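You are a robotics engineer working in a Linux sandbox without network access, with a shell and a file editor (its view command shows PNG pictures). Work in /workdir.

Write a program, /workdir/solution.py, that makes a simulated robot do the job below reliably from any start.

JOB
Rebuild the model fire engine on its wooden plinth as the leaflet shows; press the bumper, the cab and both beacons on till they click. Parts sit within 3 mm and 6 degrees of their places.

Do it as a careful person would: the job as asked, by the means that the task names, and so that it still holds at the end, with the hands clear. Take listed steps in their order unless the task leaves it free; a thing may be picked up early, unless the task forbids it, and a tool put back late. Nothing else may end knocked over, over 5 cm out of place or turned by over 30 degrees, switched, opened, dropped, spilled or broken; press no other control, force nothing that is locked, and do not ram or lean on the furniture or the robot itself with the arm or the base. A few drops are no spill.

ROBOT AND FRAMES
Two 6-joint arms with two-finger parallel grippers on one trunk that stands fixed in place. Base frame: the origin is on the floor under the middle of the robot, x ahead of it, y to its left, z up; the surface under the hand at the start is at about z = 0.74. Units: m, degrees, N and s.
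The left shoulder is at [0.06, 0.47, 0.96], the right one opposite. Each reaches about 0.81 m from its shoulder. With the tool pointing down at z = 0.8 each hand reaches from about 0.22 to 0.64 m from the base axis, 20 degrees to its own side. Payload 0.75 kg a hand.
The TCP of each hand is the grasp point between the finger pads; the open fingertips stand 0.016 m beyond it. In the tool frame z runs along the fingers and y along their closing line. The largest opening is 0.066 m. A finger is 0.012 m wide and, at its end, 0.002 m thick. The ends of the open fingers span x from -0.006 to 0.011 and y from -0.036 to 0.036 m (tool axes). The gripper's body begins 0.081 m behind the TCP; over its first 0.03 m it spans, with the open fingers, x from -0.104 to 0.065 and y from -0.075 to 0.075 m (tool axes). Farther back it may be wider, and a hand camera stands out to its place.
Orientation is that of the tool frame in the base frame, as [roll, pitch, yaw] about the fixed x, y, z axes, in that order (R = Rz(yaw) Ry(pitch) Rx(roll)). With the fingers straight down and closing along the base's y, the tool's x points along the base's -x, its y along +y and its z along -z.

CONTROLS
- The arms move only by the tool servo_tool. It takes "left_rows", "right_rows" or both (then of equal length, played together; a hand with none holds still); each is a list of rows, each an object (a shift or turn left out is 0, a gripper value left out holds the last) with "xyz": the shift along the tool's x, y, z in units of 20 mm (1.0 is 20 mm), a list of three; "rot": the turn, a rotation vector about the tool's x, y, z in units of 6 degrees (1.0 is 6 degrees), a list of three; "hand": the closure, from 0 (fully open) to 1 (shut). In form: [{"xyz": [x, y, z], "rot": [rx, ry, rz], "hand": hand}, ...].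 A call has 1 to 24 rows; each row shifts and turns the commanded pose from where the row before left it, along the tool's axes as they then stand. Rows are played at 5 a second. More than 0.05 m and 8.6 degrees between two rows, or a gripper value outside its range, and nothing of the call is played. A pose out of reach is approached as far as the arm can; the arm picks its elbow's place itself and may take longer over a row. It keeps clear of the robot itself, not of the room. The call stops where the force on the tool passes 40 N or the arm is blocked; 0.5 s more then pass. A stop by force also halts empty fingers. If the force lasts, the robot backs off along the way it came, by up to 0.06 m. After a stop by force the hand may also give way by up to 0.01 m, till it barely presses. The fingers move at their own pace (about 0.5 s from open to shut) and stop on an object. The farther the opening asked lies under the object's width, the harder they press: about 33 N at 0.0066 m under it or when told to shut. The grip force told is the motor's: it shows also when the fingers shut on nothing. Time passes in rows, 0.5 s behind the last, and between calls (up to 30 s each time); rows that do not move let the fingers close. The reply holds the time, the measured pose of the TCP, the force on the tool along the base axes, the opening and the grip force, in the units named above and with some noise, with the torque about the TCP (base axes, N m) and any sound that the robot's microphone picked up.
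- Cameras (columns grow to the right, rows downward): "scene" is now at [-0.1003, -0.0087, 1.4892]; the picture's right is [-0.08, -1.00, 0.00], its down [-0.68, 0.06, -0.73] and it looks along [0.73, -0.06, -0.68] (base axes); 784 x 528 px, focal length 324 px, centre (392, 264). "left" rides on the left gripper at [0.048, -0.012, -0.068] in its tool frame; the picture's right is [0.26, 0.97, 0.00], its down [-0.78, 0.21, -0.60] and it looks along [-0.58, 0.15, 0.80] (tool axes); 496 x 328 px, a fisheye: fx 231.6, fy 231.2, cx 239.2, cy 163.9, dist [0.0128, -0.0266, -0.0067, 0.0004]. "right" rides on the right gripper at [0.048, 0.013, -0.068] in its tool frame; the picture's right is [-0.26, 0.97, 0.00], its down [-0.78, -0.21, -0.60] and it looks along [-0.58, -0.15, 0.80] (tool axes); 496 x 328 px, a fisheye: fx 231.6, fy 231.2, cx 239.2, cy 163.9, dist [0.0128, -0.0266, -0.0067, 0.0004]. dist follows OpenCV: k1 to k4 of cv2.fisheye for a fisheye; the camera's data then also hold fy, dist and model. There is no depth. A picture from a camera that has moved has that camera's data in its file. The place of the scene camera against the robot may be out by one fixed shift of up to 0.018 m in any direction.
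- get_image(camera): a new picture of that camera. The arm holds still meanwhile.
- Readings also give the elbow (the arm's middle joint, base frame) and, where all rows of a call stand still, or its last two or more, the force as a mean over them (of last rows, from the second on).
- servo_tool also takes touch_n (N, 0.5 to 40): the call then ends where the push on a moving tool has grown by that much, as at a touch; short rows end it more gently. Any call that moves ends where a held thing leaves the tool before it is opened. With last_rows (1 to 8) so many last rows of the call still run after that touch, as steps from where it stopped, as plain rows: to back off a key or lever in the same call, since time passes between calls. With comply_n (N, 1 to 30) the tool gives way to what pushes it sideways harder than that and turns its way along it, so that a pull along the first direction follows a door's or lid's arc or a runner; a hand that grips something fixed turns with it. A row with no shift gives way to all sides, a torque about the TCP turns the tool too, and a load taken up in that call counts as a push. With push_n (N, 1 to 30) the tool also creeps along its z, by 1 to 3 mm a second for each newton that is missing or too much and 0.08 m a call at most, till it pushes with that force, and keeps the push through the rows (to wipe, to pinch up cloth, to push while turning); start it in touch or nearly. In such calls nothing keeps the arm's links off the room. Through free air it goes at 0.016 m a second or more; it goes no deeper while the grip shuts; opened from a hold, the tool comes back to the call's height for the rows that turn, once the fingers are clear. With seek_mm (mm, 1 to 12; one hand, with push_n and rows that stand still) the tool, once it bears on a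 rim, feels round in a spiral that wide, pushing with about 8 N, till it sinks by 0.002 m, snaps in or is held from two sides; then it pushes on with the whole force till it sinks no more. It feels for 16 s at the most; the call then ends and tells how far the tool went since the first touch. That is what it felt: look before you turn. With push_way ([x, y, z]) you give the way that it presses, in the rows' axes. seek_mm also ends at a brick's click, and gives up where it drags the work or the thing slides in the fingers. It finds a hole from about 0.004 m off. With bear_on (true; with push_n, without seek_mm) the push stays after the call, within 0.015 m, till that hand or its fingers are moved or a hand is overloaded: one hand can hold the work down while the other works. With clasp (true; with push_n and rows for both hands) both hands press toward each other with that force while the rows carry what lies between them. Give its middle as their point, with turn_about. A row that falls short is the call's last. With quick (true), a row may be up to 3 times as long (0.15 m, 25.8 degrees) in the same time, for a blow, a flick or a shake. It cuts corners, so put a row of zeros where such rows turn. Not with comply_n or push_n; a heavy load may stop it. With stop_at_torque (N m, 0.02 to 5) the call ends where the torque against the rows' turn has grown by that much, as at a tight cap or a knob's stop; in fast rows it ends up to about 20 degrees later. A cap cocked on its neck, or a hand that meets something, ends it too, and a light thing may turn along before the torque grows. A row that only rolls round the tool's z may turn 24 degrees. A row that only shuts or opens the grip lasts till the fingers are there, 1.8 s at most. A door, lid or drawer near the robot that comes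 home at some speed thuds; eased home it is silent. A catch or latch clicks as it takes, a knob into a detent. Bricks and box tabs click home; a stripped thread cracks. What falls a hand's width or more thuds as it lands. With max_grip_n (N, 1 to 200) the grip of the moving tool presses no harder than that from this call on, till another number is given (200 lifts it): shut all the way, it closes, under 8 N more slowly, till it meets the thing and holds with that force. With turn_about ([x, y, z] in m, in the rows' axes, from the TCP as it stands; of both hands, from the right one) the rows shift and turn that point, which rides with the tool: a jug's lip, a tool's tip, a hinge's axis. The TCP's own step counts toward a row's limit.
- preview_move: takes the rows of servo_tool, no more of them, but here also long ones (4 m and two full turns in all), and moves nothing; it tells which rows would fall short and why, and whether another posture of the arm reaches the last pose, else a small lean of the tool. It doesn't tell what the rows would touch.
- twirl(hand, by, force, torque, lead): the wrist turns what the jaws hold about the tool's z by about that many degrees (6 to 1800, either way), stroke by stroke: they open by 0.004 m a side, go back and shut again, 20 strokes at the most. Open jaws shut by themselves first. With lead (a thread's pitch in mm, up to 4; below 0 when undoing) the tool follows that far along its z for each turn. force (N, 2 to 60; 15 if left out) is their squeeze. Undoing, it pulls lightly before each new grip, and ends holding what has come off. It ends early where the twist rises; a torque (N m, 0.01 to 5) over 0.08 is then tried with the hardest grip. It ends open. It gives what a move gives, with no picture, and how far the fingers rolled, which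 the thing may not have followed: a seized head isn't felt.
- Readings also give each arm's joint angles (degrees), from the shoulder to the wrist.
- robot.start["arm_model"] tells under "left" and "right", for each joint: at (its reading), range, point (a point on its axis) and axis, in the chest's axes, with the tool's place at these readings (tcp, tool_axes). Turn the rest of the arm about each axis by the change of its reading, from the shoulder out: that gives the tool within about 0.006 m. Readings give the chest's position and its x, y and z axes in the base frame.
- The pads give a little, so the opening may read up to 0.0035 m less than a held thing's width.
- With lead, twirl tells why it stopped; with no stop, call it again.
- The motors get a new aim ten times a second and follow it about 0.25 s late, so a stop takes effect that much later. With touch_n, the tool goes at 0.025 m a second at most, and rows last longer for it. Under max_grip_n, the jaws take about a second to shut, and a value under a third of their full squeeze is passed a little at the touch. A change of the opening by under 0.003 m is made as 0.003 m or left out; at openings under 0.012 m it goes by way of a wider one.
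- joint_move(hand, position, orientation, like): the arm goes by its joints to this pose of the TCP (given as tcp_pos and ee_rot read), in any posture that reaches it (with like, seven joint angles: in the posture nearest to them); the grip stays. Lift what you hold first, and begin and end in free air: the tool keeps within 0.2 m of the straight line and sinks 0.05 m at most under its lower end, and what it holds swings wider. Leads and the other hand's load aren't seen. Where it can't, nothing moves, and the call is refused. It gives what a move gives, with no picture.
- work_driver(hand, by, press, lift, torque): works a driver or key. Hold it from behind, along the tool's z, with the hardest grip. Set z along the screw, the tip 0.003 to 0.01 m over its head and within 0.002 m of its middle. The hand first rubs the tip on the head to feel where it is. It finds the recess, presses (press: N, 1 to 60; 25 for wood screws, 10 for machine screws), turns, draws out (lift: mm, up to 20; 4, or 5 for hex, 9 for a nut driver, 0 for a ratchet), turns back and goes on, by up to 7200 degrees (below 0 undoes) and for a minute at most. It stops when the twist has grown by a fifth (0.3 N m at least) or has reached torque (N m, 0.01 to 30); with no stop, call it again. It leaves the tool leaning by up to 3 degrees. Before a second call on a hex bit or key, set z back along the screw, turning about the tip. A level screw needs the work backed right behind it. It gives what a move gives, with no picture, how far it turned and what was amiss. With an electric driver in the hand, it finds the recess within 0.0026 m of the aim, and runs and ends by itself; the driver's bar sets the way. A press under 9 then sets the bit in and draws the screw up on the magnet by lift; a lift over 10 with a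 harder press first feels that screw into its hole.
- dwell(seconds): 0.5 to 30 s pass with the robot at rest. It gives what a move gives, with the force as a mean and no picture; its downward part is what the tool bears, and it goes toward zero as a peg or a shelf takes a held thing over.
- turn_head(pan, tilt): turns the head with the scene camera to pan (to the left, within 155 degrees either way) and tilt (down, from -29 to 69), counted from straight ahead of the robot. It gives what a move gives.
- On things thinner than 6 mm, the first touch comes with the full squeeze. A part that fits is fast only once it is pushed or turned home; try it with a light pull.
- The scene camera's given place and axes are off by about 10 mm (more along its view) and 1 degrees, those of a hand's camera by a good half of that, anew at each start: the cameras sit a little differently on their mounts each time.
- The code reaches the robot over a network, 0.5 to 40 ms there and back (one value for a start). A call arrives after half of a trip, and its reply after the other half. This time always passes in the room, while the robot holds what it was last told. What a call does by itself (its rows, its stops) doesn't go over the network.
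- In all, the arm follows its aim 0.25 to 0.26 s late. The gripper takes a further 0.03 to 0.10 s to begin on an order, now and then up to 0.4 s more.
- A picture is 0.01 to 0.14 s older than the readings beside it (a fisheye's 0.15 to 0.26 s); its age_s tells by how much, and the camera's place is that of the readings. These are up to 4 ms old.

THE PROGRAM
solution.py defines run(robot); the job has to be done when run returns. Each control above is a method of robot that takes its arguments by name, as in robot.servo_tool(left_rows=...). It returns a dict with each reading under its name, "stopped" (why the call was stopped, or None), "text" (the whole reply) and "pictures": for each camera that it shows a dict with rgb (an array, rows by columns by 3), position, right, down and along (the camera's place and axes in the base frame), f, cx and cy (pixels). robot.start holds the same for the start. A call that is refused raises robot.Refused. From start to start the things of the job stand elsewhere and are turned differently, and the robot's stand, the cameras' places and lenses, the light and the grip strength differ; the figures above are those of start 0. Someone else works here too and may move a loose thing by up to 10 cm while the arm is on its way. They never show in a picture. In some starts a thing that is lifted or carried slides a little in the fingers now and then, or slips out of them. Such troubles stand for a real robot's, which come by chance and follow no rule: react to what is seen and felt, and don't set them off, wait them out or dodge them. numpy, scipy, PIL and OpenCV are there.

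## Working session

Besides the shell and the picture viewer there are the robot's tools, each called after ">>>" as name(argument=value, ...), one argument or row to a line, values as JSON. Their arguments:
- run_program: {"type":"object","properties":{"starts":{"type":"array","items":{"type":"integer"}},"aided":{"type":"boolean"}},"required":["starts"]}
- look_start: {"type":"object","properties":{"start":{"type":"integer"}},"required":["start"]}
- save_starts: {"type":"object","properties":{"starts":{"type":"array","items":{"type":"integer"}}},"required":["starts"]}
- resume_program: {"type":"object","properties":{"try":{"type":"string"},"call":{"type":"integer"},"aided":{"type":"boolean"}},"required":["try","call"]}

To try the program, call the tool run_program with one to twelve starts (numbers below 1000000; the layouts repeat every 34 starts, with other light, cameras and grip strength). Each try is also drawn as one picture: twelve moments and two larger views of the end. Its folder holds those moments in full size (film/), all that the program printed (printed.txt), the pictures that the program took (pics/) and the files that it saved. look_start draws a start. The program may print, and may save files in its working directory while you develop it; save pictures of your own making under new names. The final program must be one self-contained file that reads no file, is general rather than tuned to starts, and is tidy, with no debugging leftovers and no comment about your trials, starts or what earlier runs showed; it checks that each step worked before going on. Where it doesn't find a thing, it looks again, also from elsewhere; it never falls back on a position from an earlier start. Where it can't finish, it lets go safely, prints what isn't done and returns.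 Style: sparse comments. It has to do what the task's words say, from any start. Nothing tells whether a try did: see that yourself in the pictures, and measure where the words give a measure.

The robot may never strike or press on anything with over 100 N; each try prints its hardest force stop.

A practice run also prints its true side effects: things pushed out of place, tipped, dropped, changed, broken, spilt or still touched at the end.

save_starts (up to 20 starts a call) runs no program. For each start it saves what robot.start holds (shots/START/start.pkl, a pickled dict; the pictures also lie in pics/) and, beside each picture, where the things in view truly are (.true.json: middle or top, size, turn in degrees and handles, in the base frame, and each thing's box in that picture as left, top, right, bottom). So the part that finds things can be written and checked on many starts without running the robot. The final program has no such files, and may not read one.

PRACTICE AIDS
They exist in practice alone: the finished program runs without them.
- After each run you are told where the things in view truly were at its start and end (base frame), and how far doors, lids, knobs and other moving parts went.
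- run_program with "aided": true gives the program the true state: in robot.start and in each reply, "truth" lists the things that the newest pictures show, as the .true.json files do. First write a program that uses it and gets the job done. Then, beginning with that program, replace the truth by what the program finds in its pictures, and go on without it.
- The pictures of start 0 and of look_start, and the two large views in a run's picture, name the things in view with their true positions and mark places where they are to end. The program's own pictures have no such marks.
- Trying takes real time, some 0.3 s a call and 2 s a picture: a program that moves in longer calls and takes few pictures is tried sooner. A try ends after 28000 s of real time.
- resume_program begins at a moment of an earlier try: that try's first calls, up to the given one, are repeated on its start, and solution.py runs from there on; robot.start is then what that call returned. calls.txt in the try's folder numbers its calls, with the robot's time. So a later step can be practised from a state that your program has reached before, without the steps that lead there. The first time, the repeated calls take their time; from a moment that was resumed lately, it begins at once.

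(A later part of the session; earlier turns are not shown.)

View /workdir/v/a.png

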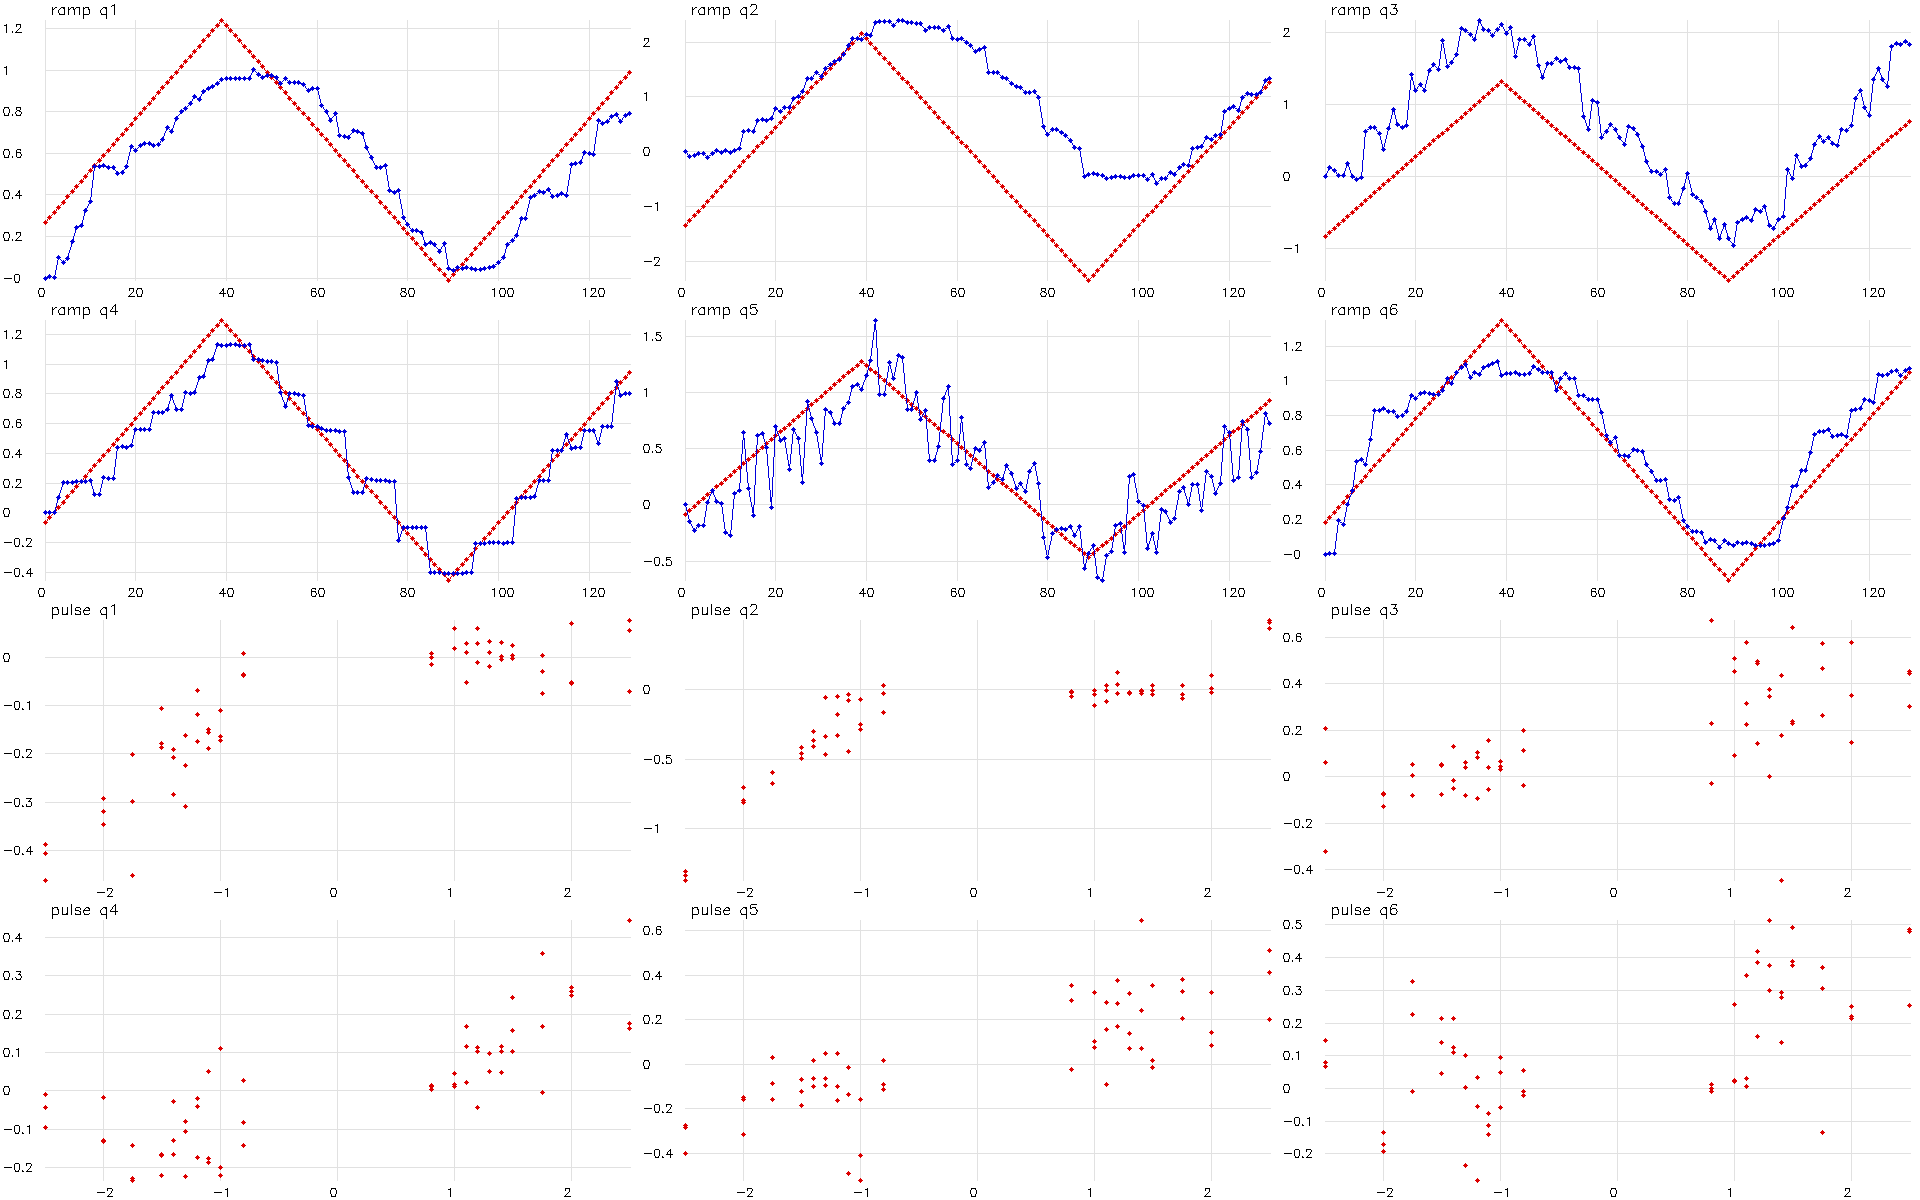

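```bash
cd /workdir; cat src/a_geom.py src/b_prim.py src/d_kin.py src/e_fit.py
```

```text
"""Builds the model fire engine on its plinth, step by step as the leaflet shows.

Lengths are in mm, angles in radians, poses are 4 x 4 matrices. The world frame lies in the
middle of the work board's top; the board's printed grid tells where a hand camera truly is.
"""
import itertools

import cv2
import numpy as np
from scipy.spatial import ConvexHull
from scipy.spatial.transform import Rotation

DEG = np.pi / 180
UP = np.array([0.0, 0.0, 1.0])


# Geometry

def rx(a):
    c, s = np.cos(a), np.sin(a)
    return np.array([[1, 0, 0], [0, c, -s], [0, s, c]])


def ry(a):
    c, s = np.cos(a), np.sin(a)
    return np.array([[c, 0, s], [0, 1, 0], [-s, 0, c]])


def rz(a):
    c, s = np.cos(a), np.sin(a)
    return np.array([[c, -s, 0], [s, c, 0], [0, 0, 1]])


def pose(p=(0, 0, 0), R=None):
    T = np.eye(4)
    T[:3, 3] = p
    if R is not None:
        T[:3, :3] = R
    return T


def inv(T):
    return pose(-T[:3, 3] @ T[:3, :3], T[:3, :3].T)


def apply(T, points):
    return np.asarray(points) @ T[:3, :3].T + T[:3, 3]


def turn(v):
    return cv2.Rodrigues(np.array(v, float))[0]


def rotvec(R):
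    v = np.array([R[2, 1] - R[1, 2], R[0, 2] - R[2, 0], R[1, 0] - R[0, 1]]) / 2
    s, c = np.linalg.norm(v), (np.trace(R) - 1) / 2
    if c < -0.9:
        return Rotation.from_matrix(R).as_rotvec()
    return v * (np.arctan2(s, c) / s if s > 1e-12 else 1.0)


def nudge(T, x):
    """T shifted by x[:3] and turned about its own origin by x[3:], both in world axes."""
    return pose(T[:3, 3] + x[:3], turn(x[3:]) @ T[:3, :3])


def offset(A, B):
    """The nudge that takes B to A."""
    return np.r_[A[:3, 3] - B[:3, 3], rotvec(A[:3, :3] @ B[:3, :3].T)]


def raised(T, dz):
    return pose(T[:3, 3] + UP * dz, T[:3, :3])


def unit(v):
    return v / np.maximum(np.linalg.norm(v, axis=-1, keepdims=True), 1e-12)


def wrap(a):
    return (a + np.pi) % (2 * np.pi) - np.pi


def spread(shift, angle):
    """Information matrix of a pose that is known to these mm and degrees."""
    return np.diag(np.r_[np.ones(3) * shift, np.ones(3) * angle * DEG] ** -2.0)


def thinned(n, most):
    return np.unique(np.linspace(0, n - 1, min(n, most)).astype(int))


class Shape:
    """A union of convex solids, each given as (paint, corner points[, paint of its top])."""

    def __init__(self, solids, step=1.0):
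        self.solids = solids
        self.planes, self.paints, edges = [], [], []
        for number, (paint, points, *top) in enumerate(solids):
            hull = ConvexHull(points)
            eq = hull.equations
            same = (np.abs(eq[:, None] - eq[None]).max(2) < 1e-5).argmax(1)
            planes = eq[np.unique(same)]
            self.planes.append(planes)
            self.paints.append(np.where(planes[:, 2] > 0.7, top[0] if top else paint, paint))
            for i, j in itertools.product(range(len(eq)), range(3)):
                k = hull.neighbors[i, j]
                if i < k and same[i] != same[k]:
                    a, b = np.delete(hull.simplices[i], j)
                    edges.append((number, a, b, eq[i, :3], eq[k, :3]))
        self.low = np.array([s[1].min(0) for s in solids])
        self.high = np.array([s[1].max(0) for s in solids])
        corners = np.vstack([s[1] for s in solids])
        self.corners = corners[ConvexHull(corners).vertices]
        self.middle = (self.low.min(0) + self.high.max(0)) / 2
        self.size = self.high.max(0) - self.low.min(0)
        self.radius = np.linalg.norm(self.corners - self.middle, axis=1).max()
        self.sample_edges(edges, step)
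        self.aspects = {}

    def sample_edges(self, edges, step):
        rows = []
        for number, a, b, n1, n2 in edges:
            p, q = self.solids[number][1][[a, b]]
            length = np.linalg.norm(q - p)
            count = int(np.ceil(length / step - 0.2))
            rows += [np.r_[p + (q - p) * t, (q - p) / length, n1, n2, length / count, number, a, b, t]
                     for t in (np.arange(count) + 0.5) / max(count, 1)]
        rows = np.array(rows)
        p, n1, n2 = rows[:, :3], rows[:, 6:9], rows[:, 9:12]
        own = np.array([s[0] for s in self.solids])[rows[:, 13].astype(int)]
        keep = self.paint_at(p + 0.02 * (n1 + n2)) < 0
        first, second = self.paint_at(p + 0.02 * (n1 - n2)), self.paint_at(p + 0.02 * (n2 - n1))
        keep &= (first != own) & (second != own)
        self.edges = rows[keep]

    def paint_at(self, points):
        paint = np.full(len(points), -1)
        for solid, planes, low, high in zip(self.solids, self.planes, self.low, self.high):
            i = np.flatnonzero(((points > low) & (points < high)).all(1))
            paint[i[(points[i] @ planes[:, :3].T + planes[:, 3] < 0).all(1)]] = solid[0]
        return paint

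    def distance(self, points, within):
        """How far the points lie outside the shape, told up to 'within'."""
        best = np.full(len(points), float(within))
        near = np.flatnonzero((np.abs(points - self.middle) < self.size / 2 + within).all(1))
        for planes, low, high in zip(self.planes, self.low, self.high) if len(near) else ():
            p = points[near]
            box = np.maximum(low - p, p - high)
            i = np.flatnonzero(box.max(1) < within)
            if len(i):
                gap = (p[i] @ planes[:, :3].T + planes[:, 3]).max(1)
                gap = np.where(gap > 0, np.maximum(gap, np.linalg.norm(np.maximum(box[i], 0), axis=1)), gap)
                best[near[i]] = np.minimum(best[near[i]], gap)
        return best

    def cast(self, eye, rays):
        """Depth, paint and normal where unit rays from the eye first meet the shape."""
        depth, paint, normal = np.full(len(rays), np.inf), np.full(len(rays), -1), np.zeros((len(rays), 3))
        to = (self.low + self.high) / 2 - eye
        slack = (to ** 2).sum(1) - ((self.high - self.low) ** 2).sum(1) / 4
        near = (rays @ to.T >= np.sqrt(np.maximum(slack, 0))) | (slack < 0)
        for k in np.flatnonzero(near.any(0)):
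            i, planes = np.flatnonzero(near[:, k]), self.planes[k]
            slope = rays[i] @ planes[:, :3].T + 1e-12
            t = -(planes[:, :3] @ eye + planes[:, 3]) / slope
            entry = np.where(slope < 0, t, -np.inf)
            face, first = entry.argmax(1), entry.max(1)
            hit = (first > 0) & (first < np.where(slope > 0, t, np.inf).min(1)) & (first < depth[i])
            i, face = i[hit], face[hit]
            depth[i], paint[i], normal[i] = first[hit], self.paints[k][face], planes[face, :3]
        return depth, paint, normal

    def hides(self, eye, points):
        d = points - eye
        length = np.linalg.norm(d, axis=1)
        return self.cast(eye, d / length[:, None])[0] < length - 0.3

    def outline(self, eye, most):
        """The edge samples that show from the eye, and whether each lies on a contour."""
        e = self.edges
        sight = unit(eye - e[:, :3])
        a, b = (sight * e[:, 6:9]).sum(1), (sight * e[:, 9:12]).sum(1)
        contour = a * b < 0
        crease = ((e[:, 6:9] * e[:, 9:12]).sum(1) < 0.6) & (np.minimum(a, b) > 0)
        i = np.flatnonzero(contour | crease)
        i = i[thinned(len(i), 2 * most)]
        i = i[~self.hides(eye, e[i, :3] + 0.05 * (e[i, 6:9] + e[i, 9:12]))]
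        return e[i], contour[i]


# The kit. Every part has its origin under its middle, with -x toward the engine's front.

RED, AMBER, YELLOW, BRASS, CHROME, GREY, WHITE, CREAM, BLACK, SEAT, WOOD, GLASS, MAT, TOP = range(14)


def block(paint, x, y, z, *top):
    """A box; a single number stands for a span to both sides."""
    x, y, z = ((-v, v) if np.isscalar(v) else v for v in (x, y, z))
    return (paint, np.array(list(itertools.product(x, y, z)), float), *top)


def prism(paint, half, z, *top):
    """An upright prism over an outline that is mirrored in y."""
    return (paint, np.array([(x, s * y, h) for x, y in half for s in (-1, 1) for h in z], float), *top)


def lathe(paint, at, rings, axis=2, sides=16):
    """A round solid from (radius, distance along the axis) pairs."""
    a = (np.arange(sides) + 0.5) * 2 * np.pi / sides
    points = np.vstack([np.c_[r * np.cos(a), r * np.sin(a), np.full(sides, h)] for r, h in rings])
    return paint, np.roll(points, axis + 1, axis=1) + at


# Arm kinematics, and how far the readings are from the truth

UPPER_ARM, FOREARM, HAND, CRANK = 305.94, 300.0, 199.7, 11.31 * DEG


def forward(shoulder, q):
    base = rz(q[0])
    fore = base @ ry(q[1] + q[2])
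    R = fore @ rz(q[3]) @ ry(q[4]) @ rz(q[5])
    return pose(shoulder + base @ ry(q[1] + CRANK)[:, 2] * UPPER_ARM + fore[:, 2] * FOREARM + R[:, 2] * HAND, R)


def inverse(shoulder, T):
    """The joint angles for a tool pose, and the span from shoulder to wrist that it asks for."""
    d = T[:3, 3] - T[:3, 2] * HAND - shoulder
    span = np.linalg.norm(d)
    s = np.clip(span, 50, UPPER_ARM + FOREARM - 1e-3)
    swing = np.arctan2(d[1], d[0])
    lift = (np.arctan2(np.hypot(d[0], d[1]), d[2]) - CRANK
            - np.arccos((UPPER_ARM ** 2 + s * s - FOREARM ** 2) / (2 * UPPER_ARM * s)))
    elbow = np.pi + CRANK - np.arccos((UPPER_ARM ** 2 + FOREARM ** 2 - s * s) / (2 * UPPER_ARM * FOREARM))
    M = (rz(swing) @ ry(lift + elbow)).T @ T[:3, :3]
    wrist = np.arctan2(M[1, 2], M[0, 2]), np.arccos(np.clip(M[2, 2], -1, 1)), np.arctan2(M[2, 1], -M[2, 0])
    return np.array([swing, lift, elbow, *wrist]), span


def gravity_load(q):
    """Gravity's torque on each joint, as a share of the shoulder's at full stretch."""
    fore = ry(q[1] + q[2])
    hand = fore @ rz(q[3]) @ ry(q[4])
    twist = 0.09 * np.cross(UP, hand[:, 2])
    elbow = 0.45 * fore[0, 2] + twist[1]
    return np.array([0, 0.61 * np.sin(q[1] + CRANK) + elbow, elbow, twist @ fore[:, 2], twist @ hand[:, 1], 0])


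class Calibration:
    """A Kalman filter from joint readings to the hand camera's true pose.

    State: joint offsets, flex under gravity, the camera's mount, the arm's stand, and
    joint errors that hold only near the last posture seen.
    """
    SIGMA = np.r_[np.array([1, 1, 1, 2.5, 2.5, 2, 0, 0.7, 1.5, 1.5, 1.5, 0]) * DEG, 8, 6, 9, np.full(3, 1.2 * DEG),
                  25, 25, 6, np.array([0.3, 0.3, 1.5, 0.05, 0.08, 0.1, 0.15, 0.15, 0.1]) * DEG]
    LOCAL = slice(24, 30)

    def __init__(self, shoulder, mount, world_from_base):
        self.shoulder, self.mount = shoulder, mount
        self.stand = world_from_base @ pose(shoulder)
        self.x, self.P = np.zeros(30), np.diag(self.SIGMA ** 2 + 1e-14)
        self.last, self.sightings = np.zeros(6), 0

    def nearness(self, q):
        return np.exp(-np.linalg.norm((q - self.last) / [0.5, 0.5, 0.5, 0.8, 0.8, 1.5]))

    def errors(self, q, x):
        return x[:6] + x[6:12] * gravity_load(q) + x[self.LOCAL]

    def model(self, q, x):
        tool = nudge(self.stand, x[18:24]) @ forward(np.zeros(3), q + self.errors(q, x))
        return tool @ nudge(self.mount, x[12:18])

    def state_at(self, q):
        fade = np.ones(30)
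        fade[self.LOCAL] = self.nearness(q)
        P = self.P * np.outer(fade, fade) + np.diag((1 - fade ** 2) * self.SIGMA ** 2)
        return self.x * fade, P

    def camera(self, q):
        return self.model(q, np.r_[self.x[:24], self.x[self.LOCAL] * self.nearness(q)])

    def jacobian(self, q, x):
        T = self.model(q, x)
        return T, np.array([offset(self.model(q, x + d), T) for d in np.eye(30) * 1e-5]).T * 1e5

    def doubt(self, q):
        x, P = self.state_at(q)
        H = self.jacobian(q, x)[1]
        return H @ P @ H.T + np.linalg.inv(spread(0.1, 0.03))

    def learn(self, q, T, info):
        start, P = self.state_at(q)
        noise = np.linalg.inv(info + spread(1e3, 1e3)) + np.linalg.inv(spread(0.1, 0.04))
        x = start
        for _ in range(3 if self.sightings < 6 else 1):
            guess, H = self.jacobian(q, x)
            gain = P @ H.T @ np.linalg.inv(H @ P @ H.T + noise)
            x = start + gain @ (offset(T, guess) + H @ (x - start))
        P = P - gain @ H @ P
        self.x, self.P, self.last = x, (P + P.T) / 2, q
        self.sightings += 1

    def joints(self, camera):
        """The readings at which the camera truly has this pose, and the span that takes."""
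        tool = inv(nudge(self.stand, self.x[18:24])) @ camera @ inv(nudge(self.mount, self.x[12:18]))
        true, span = inverse(np.zeros(3), tool)
        q = true
        for _ in range(2):
            q = true - self.errors(q, np.r_[self.x[:24], self.x[self.LOCAL] * self.nearness(q)])
        return q, span


# Fitting shapes to pictures

def edge_hits(pic, points, tangents, reach):
    """The picture's edges across these outline points.

    Gives which points show, how a point's motion moves it across its edge (px per mm),
    and the offsets and strengths of the three best edges near each.
    """
    moved = pic.project(points[:, None] + np.concatenate([np.zeros((len(points), 1, 3)), 0.01 * tangents[:, None],
                                                          np.tile(0.01 * np.eye(3), (len(points), 1, 1))], 1))
    uv, along = moved[:, 0], unit(moved[:, 1] - moved[:, 0])
    across = along[:, ::-1] * [1, -1]
    slope = ((moved[:, 2:] - uv[:, None]) * across[:, None]).sum(2) * 100
    steps = np.arange(-reach - 1, reach + 1.1, 0.5)
    line = uv[:, None] + steps[:, None] * across[:, None]
    profile = sum(sample(pic.smooth, line + k * along[:, None]) for k in (-1.2, 0, 1.2)) / 3
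    rise = np.linalg.norm(profile[:, 2:] - profile[:, :-2], axis=2)
    a, b, c = rise[:, :-2], rise[:, 1:-1], rise[:, 2:]
    peak = (b > a) & (b >= c) & pic.shows(line[:, 2:-2])
    strength = peak * np.clip((b - 1.5) / (12 + 0.08 * profile[:, 2:-2].mean(2)), 0, 1) ** 0.7
    place = steps[2:-2] + 0.25 * (a - c) / np.minimum(a - 2 * b + c, -1e-6) * peak
    best = np.argsort(-strength / (1 + (place / reach) ** 2), axis=1)[:, :3]
    return pic.shows(uv), slope, np.take_along_axis(place, best, 1), np.take_along_axis(strength, best, 1)


def solve_edges(J, places, strengths, prior, pull, scales):
    """The step that lays outline points on edges, its information, and each point's support."""
    x, i = np.zeros(J.shape[1]), np.arange(len(J))
    for scale in scales:
        r = places - (J @ x)[:, None]
        w = strengths / (1 + (r / scale) ** 2) ** 2
        k = w.argmax(1)
        info = J.T @ (J * w[i, k, None])
        x = np.linalg.solve(info + prior, J.T @ (w[i, k] * places[i, k]) + prior @ pull)
    return x, info, (np.minimum(2 * strengths, 1) * np.exp(-(places - (J @ x)[:, None]) ** 2)).max(1)
```

```bash
cd /workdir; cat src/c_pic.py dev.py util.py mk.sh
```

```text
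# Pictures

BOARD = np.array([170.0, 440.0])
TABLE = -8.0
PITCH = 20.0


def sample(image, uv):
    """The image's values at these pixels, interpolated."""
    flat = uv.reshape(-1, 2).astype(np.float32)
    n = len(flat)
    padded = np.zeros((n // 1000 + 1, 1000, 2), np.float32)
    padded.reshape(-1, 2)[:n] = flat
    values = cv2.remap(image, padded, None, cv2.INTER_LINEAR, borderMode=cv2.BORDER_REPLICATE)
    return values.reshape(-1, *image.shape[2:])[:n].reshape(uv.shape[:-1] + image.shape[2:])


def blur(image, sigma):
    return cv2.GaussianBlur(image, (0, 0), sigma)


def grown(mask, by):
    kernel = cv2.getStructuringElement(cv2.MORPH_ELLIPSE, (2 * abs(by) + 1,) * 2)
    return (cv2.dilate if by > 0 else cv2.erode)(mask.astype(np.uint8), kernel) > 0


class Picture:
    def __init__(self, data):
        self.rgb = np.asarray(data["rgb"], np.float32)
        self.f = np.array([data["f"], data.get("fy", data["f"])])
        self.centre = np.array([data["cx"], data["cy"]])
        self.dist = data["dist"] if data.get("model") == "fisheye" else None
        u, _, v = np.linalg.svd(np.stack([data["right"], data["down"], data["along"]], 1))
        self.told = pose(1000 * np.array(data["position"]), u @ v)
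        self.T = self.told
        self.smooth = blur(self.rgb, 0.7)
        h, w = self.rgb.shape[:2]
        self.pixels = np.stack(np.meshgrid(np.arange(w), np.arange(h)), 2).astype(np.float32)
        self.free = np.zeros((h, w), bool)
        self.free[3:-3, 3:-3] = True
        if self.dist is not None:
            self.free &= np.linalg.norm(self.pixels - [w / 2, h / 2], axis=2) < 0.475 * w
        soft = blur(self.rgb, 1.5)
        self.green = (soft[..., 1] > 1.12 * soft[..., 0]) & (soft[..., 1] > np.maximum(soft[..., 2], 20))

    def bend(self, t):
        k, s = self.dist, t * t
        return 1 + s * (k[0] + s * (k[1] + s * (k[2] + s * k[3])))

    def pixel(self, local):
        if self.dist is None:
            scale = 1 / np.maximum(local[..., 2], 1e-3)
        else:
            r = np.maximum(np.hypot(local[..., 0], local[..., 1]), 1e-9)
            t = np.minimum(np.arctan2(r, local[..., 2]), 1.3)
            scale = t * self.bend(t) / r
        return local[..., :2] * scale[..., None] * self.f + self.centre

    def ray(self, uv):
        xy = (uv - self.centre) / self.f
        if self.dist is None:
            return unit(np.concatenate([xy, np.ones_like(xy[..., :1])], -1))
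        t = r = np.clip(np.linalg.norm(xy, axis=-1, keepdims=True), 1e-9, 1.15)
        for _ in range(6):
            t = r / self.bend(t)
        return np.concatenate([unit(xy) * np.sin(t), np.cos(t)], -1)

    def project(self, points):
        return self.pixel(apply(inv(self.T), points))

    def on_level(self, uv, z=0.0, at=None):
        T = self.T if at is None else at
        d = self.ray(uv) @ T[:3, :3].T
        return T[:3, 3] + d * ((z - T[2, 3]) / np.minimum(d[..., 2:], -1e-3))

    def shows(self, uv):
        h, w = self.free.shape
        return self.free[np.clip(np.rint(uv[..., 1]).astype(int), 0, h - 1),
                         np.clip(np.rint(uv[..., 0]).astype(int), 0, w - 1)]

    def covered(self, solids, T):
        """The pixels that these solids cover when they stand at T."""
        mask = np.zeros(self.free.shape, np.uint8)
        for _, points, *_ in solids:
            local = apply(inv(self.T) @ T, points)
            if len(local) <= 16:
                t = np.linspace(0, 1, 12)[:, None, None, None]
                local = (local[:, None] * t + local[None] * (1 - t)).reshape(-1, 3)
            local = local[local[:, 2] > 0.2 * np.linalg.norm(local, axis=1)]
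            if len(local) >= 3:
                cv2.fillConvexPoly(mask, cv2.convexHull(np.rint(self.pixel(local) * 8).astype(np.int32)), 1, shift=3)
        return mask > 0


def grid_marks(pic):
    """Points on the board's printed lines: their rays, the normals of their planes of sight, weights."""
    region = grown(grown(pic.green, 1), -4) & pic.free
    if region.sum() < 1500:
        return None
    g = blur(np.log(pic.rgb.sum(2) + 10), 1.25)
    gx, gy, xx, xy, yy = (cv2.Sobel(g, cv2.CV_32F, i, j) / (8 if i + j == 1 else 4)
                          for i, j in ((1, 0), (0, 1), (2, 0), (1, 1), (0, 2)))
    ridge = np.maximum(np.hypot((xx - yy) / 2, xy) - (xx + yy) / 2, 0)
    angle = 0.5 * np.arctan2(blur(-2 * xy * ridge, 2.5), blur((yy - xx) * ridge, 2.5))
    nx, ny = np.cos(angle), np.sin(angle)
    curve = -(xx * nx * nx + 2 * xy * nx * ny + yy * ny * ny)
    along = xx * ny * ny - 2 * xy * nx * ny + yy * nx * nx
    floor = max(0.003, 4.5 * np.median(np.abs(along[region])))
    shift = (gx * nx + gy * ny) / np.maximum(curve, 1e-6)
    m = region & (np.abs(shift) < 0.55) & (curve > floor)
    if m.sum() < 150:
        return None
    uv = pic.pixels[m] + shift[m, None] * np.c_[nx[m], ny[m]]
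    rays = pic.ray(uv)
    return rays, unit(np.cross(rays, pic.ray(uv + np.c_[-ny[m], nx[m]]))), np.minimum(curve[m] / floor - 0.7, 4.0)


def grid_axes(normals, R):
    lean = np.abs(normals @ R.T)[:, :2]
    return 1 - lean.argmin(1), lean.min(1)


def fit_grid(pic, marks, T, prior, scales=(4, 3, 2, 1.5, 1, 0.7, 0.5, 0.5)):
    """The camera pose near T that lays the marks on the grid, its information, and the share that fits."""
    rays, normals, weight = marks
    axis, lean = grid_axes(normals, T[:3, :3])
    use = (lean < 0.15) & (rays @ T[2, :3] < -0.3)
    rays, axis, weight = rays[use], axis[use], weight[use]
    if len(rays) < 120:
        return T, np.zeros((6, 6)), 0.0
    i, start = np.arange(len(rays)), T
    for scale in scales:
        d = rays @ T[:3, :3].T
        t = -T[2, 3] / np.minimum(d[:, 2], -0.05)
        x = (T[:3, 3] + d * t[:, None])[i, axis]
        across = np.zeros_like(d)
        across[i, axis], across[:, 2] = 1, d[i, axis] * t / T[2, 3]
        zoom = pic.f[0] / (t * np.linalg.norm(across, axis=1))
        J = np.c_[across, np.cross(d * t[:, None], across)] * zoom[:, None]
        r = (x - np.round(x / PITCH) * PITCH) * zoom
        w = 0.1 * weight / (1 + (r / scale) ** 2) ** 2
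        info = J.T @ (J * w[:, None])
        T = nudge(T, -np.linalg.solve(info + prior, J.T @ (w * r) + prior @ offset(T, start)))
    return T, info, float(weight[np.abs(r) < 0.8].sum() / weight.sum())


def find_grid(pic, marks, T):
    """As fit_grid, for a pose that may be several degrees and some grid cells out."""
    use = np.flatnonzero(marks[0] @ T[2, :3] < -0.6)
    if len(use) < 120:
        return T, np.zeros((6, 6)), 0.0
    rays, normals, weight = (m[use[thinned(len(use), 600)]] for m in marks)
    heights = np.maximum(T[2, 3] + np.arange(-40, 40, 1.0), 30)
    tries = []
    for tip in itertools.product(np.arange(-8, 9) * 0.017, repeat=2):
        R = turn([*tip, 0]) @ T[:3, :3]
        R = rz(-np.angle(weight @ np.exp(4j * np.arctan2(normals @ R[1], normals @ R[0]))) / 4) @ R
        axis, d = grid_axes(normals, R)[0], rays @ R.T
        waves = np.array([np.exp(2j * np.pi / PITCH * np.outer(heights, d[m, j] / -d[m, 2])) @ weight[m]
                          for j, m in ((0, axis == 0), (1, axis == 1))])
        k = np.abs(waves).sum(0).argmax()
        phase = -np.angle(waves[:, k]) * PITCH / (2 * np.pi)
        xy = phase + np.round((T[:2, 3] - phase) / PITCH) * PITCH
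        tries.append((np.abs(waves[:, k]).sum(), pose([*xy, heights[k]], R)))
    tries.sort(key=lambda tried: -tried[0])
    return max((fit_grid(pic, marks, tried, spread(10, 3)) for _, tried in tries[:3]), key=lambda fit: fit[2])


def grid_cells(pic, marks, T):
    """Shifts of T by whole cells, each with how well it suits the board's outline and heavy lines."""
    rays, normals, weight = marks
    green = grown(grown(pic.green, 2), -2)
    steep = pic.free & (pic.ray(pic.pixels) @ T[2, :3] < -0.45)
    inner = pic.on_level(pic.pixels[steep & grown(green, -3)][::10], at=T)[:, :2]
    rim = pic.on_level(pic.pixels[steep & green & ~grown(green, -1) & grown(pic.free, -2)], at=T)[:, :2]
    axis, d = grid_axes(normals, T[:3, :3])[0], rays @ T[:3, :3].T
    lines = np.rint((T[:2, 3] + d[:, :2] * (-T[2, 3] / np.minimum(d[:, 2:], -0.05))) / PITCH).astype(int)
    heavy = [np.bincount(lines[axis == j, j] % 5, weight[axis == j] ** 2, 5) + 1 for j in (0, 1)]
    for cell in itertools.product(range(-4, 5), repeat=2):
        shift = PITCH * np.array(cell)
        on_rim = (np.abs((np.abs(rim + shift) - BOARD).max(1) - 2) < 6).sum()
        beyond = (np.abs(inner + shift) > BOARD + 8).any(1).sum()
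        lined = sum(heavy[j][-cell[j] % 5] / heavy[j].sum() for j in (0, 1))
        yield pose(T[:3, 3] + [*shift, 0], T[:3, :3]), on_rim / 10 - beyond / 5 + 10 * lined


def sight_grid(pic, guess, doubt):
    """The camera's pose by the grid and its information, or None where the grid doesn't settle it."""
    marks = grid_marks(pic)
    if marks is None:
        return None
    wide = np.diag(doubt)[:3].max() > 2.5 ** 2
    T, info, share = find_grid(pic, marks, guess) if wide else fit_grid(pic, marks, guess, np.linalg.inv(doubt) / 4)
    weight = np.linalg.inv(doubt + np.linalg.inv(info + spread(1e3, 1e3)))

    def surprise(tried):
        return offset(tried, guess) @ weight @ offset(tried, guess)

    if wide:
        (first, T), (second, _) = sorted(((surprise(c) / 2 - merit, c) for c, merit in grid_cells(pic, marks, T)),
                                         key=lambda pair: pair[0])[:2]
        if second - first < 4 or share < 0.86 or surprise(T) > 35:
            return None
    return (T, info) if share > 0.7 and surprise(T) < 70 else None
import os
os.environ['OPENBLAS_NUM_THREADS']='1'
import glob,pickle,sys,time,json
from util import montage,lastrun,loadlog
for f in sorted(glob.glob('/workdir/src/[a-w]_*.py')): exec(compile(open(f).read(),f,'exec'))
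np.set_printoptions(suppress=True,linewidth=200,precision=2)
SHO={'left':np.array([60,470,960.]),'right':np.array([60,-470,960.])}
def readpose(r,h): return pose(1000*np.array(r[h+'_tcp_pos']),Rotation.from_euler('xyz',r[h+'_ee_rot'],degrees=True).as_matrix())
def fmt(x): return str(np.r_[x[:3],x[3:]/DEG].round(2))
import json,pickle,numpy as np,cv2,glob,os
from scipy.spatial.transform import Rotation as Rot
def loadpic(path):
    d=json.load(open(path[:-4]+'.json'))
    d['rgb']=cv2.imread(path)[:,:,::-1].copy()
    for k in ('position','right','down','along'): d[k]=np.array(d[k],float)
    return d
def camR(p):
    R=np.stack([p['right'],p['down'],p['along']],1)
    U,_,V=np.linalg.svd(R); return U@V
def ray(p,uv):
    uv=np.atleast_2d(np.array(uv,float))
    x=(uv[:,0]-p['cx'])/p['f']; y=(uv[:,1]-p['cy'])/p.get('fy',p['f'])
    if p.get('model')=='fisheye':
        td=np.hypot(x,y); t=td.copy(); k=p['dist']
        for _ in range(10):
            t2=t*t; t=td/(1+t2*(k[0]+t2*(k[1]+t2*(k[2]+t2*k[3]))))
        s=np.sin(t)/np.maximum(td,1e-9)
        d=np.stack([x*s,y*s,np.cos(t)],1)
    else:
        d=np.stack([x,y,np.ones_like(x)],1); d/=np.linalg.norm(d,axis=1,keepdims=True)
    return d@camR(p).T
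def onz(p,uv,z):
    d=ray(p,uv); return p['position']+d*((z-p['position'][2])/d[:,2])[:,None]
def montage(ims,cols,out,scale=1,labels=None,interp=cv2.INTER_CUBIC):
    ims=[cv2.resize(i,None,fx=scale,fy=scale,interpolation=interp) if scale!=1 else i.copy() for i in ims]
    h=max(i.shape[0] for i in ims); w=max(i.shape[1] for i in ims)
    rows=(len(ims)+cols-1)//cols
    W=np.zeros((rows*h,cols*w,3),np.uint8)
    for k,i in enumerate(ims):
        i=np.ascontiguousarray(i)
        if labels is not None: cv2.putText(i,str(labels[k]),(3,14),0,0.5,(255,255,0),1)
        W[(k//cols)*h:(k//cols)*h+i.shape[0],(k%cols)*w:(k%cols)*w+i.shape[1]]=i
    cv2.imwrite(out,W[:,:,::-1])
def lastrun(k=-1): return sorted(glob.glob('/workdir/runs/*'))[k]
def loadlog(d=None):
    return pickle.load(open((d or lastrun())+'/log.pkl','rb'))
def pics(L):
    return [(e['tag'],c,p,e) for e in L for c,p in e['pictures'].items() if e['tag']!='start']
def proj(p,X):
    X=(np.atleast_2d(X)-p['position'])@camR(p)
    if p.get('model')=='fisheye':
        r=np.hypot(X[:,0],X[:,1]); t=np.arctan2(r,X[:,2]); t2=t*t; k=p['dist']
        s=t*(1+t2*(k[0]+t2*(k[1]+t2*(k[2]+t2*k[3]))))/np.maximum(r,1e-9)
    else: s=1/X[:,2]
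    return np.stack([X[:,0]*s*p['f']+p['cx'],X[:,1]*s*p.get('fy',p['f'])+p['cy']],1)
#!/bin/bash
cd /workdir; cat $(for f in "$@"; do echo src/$f.py; done) > solution.py
```

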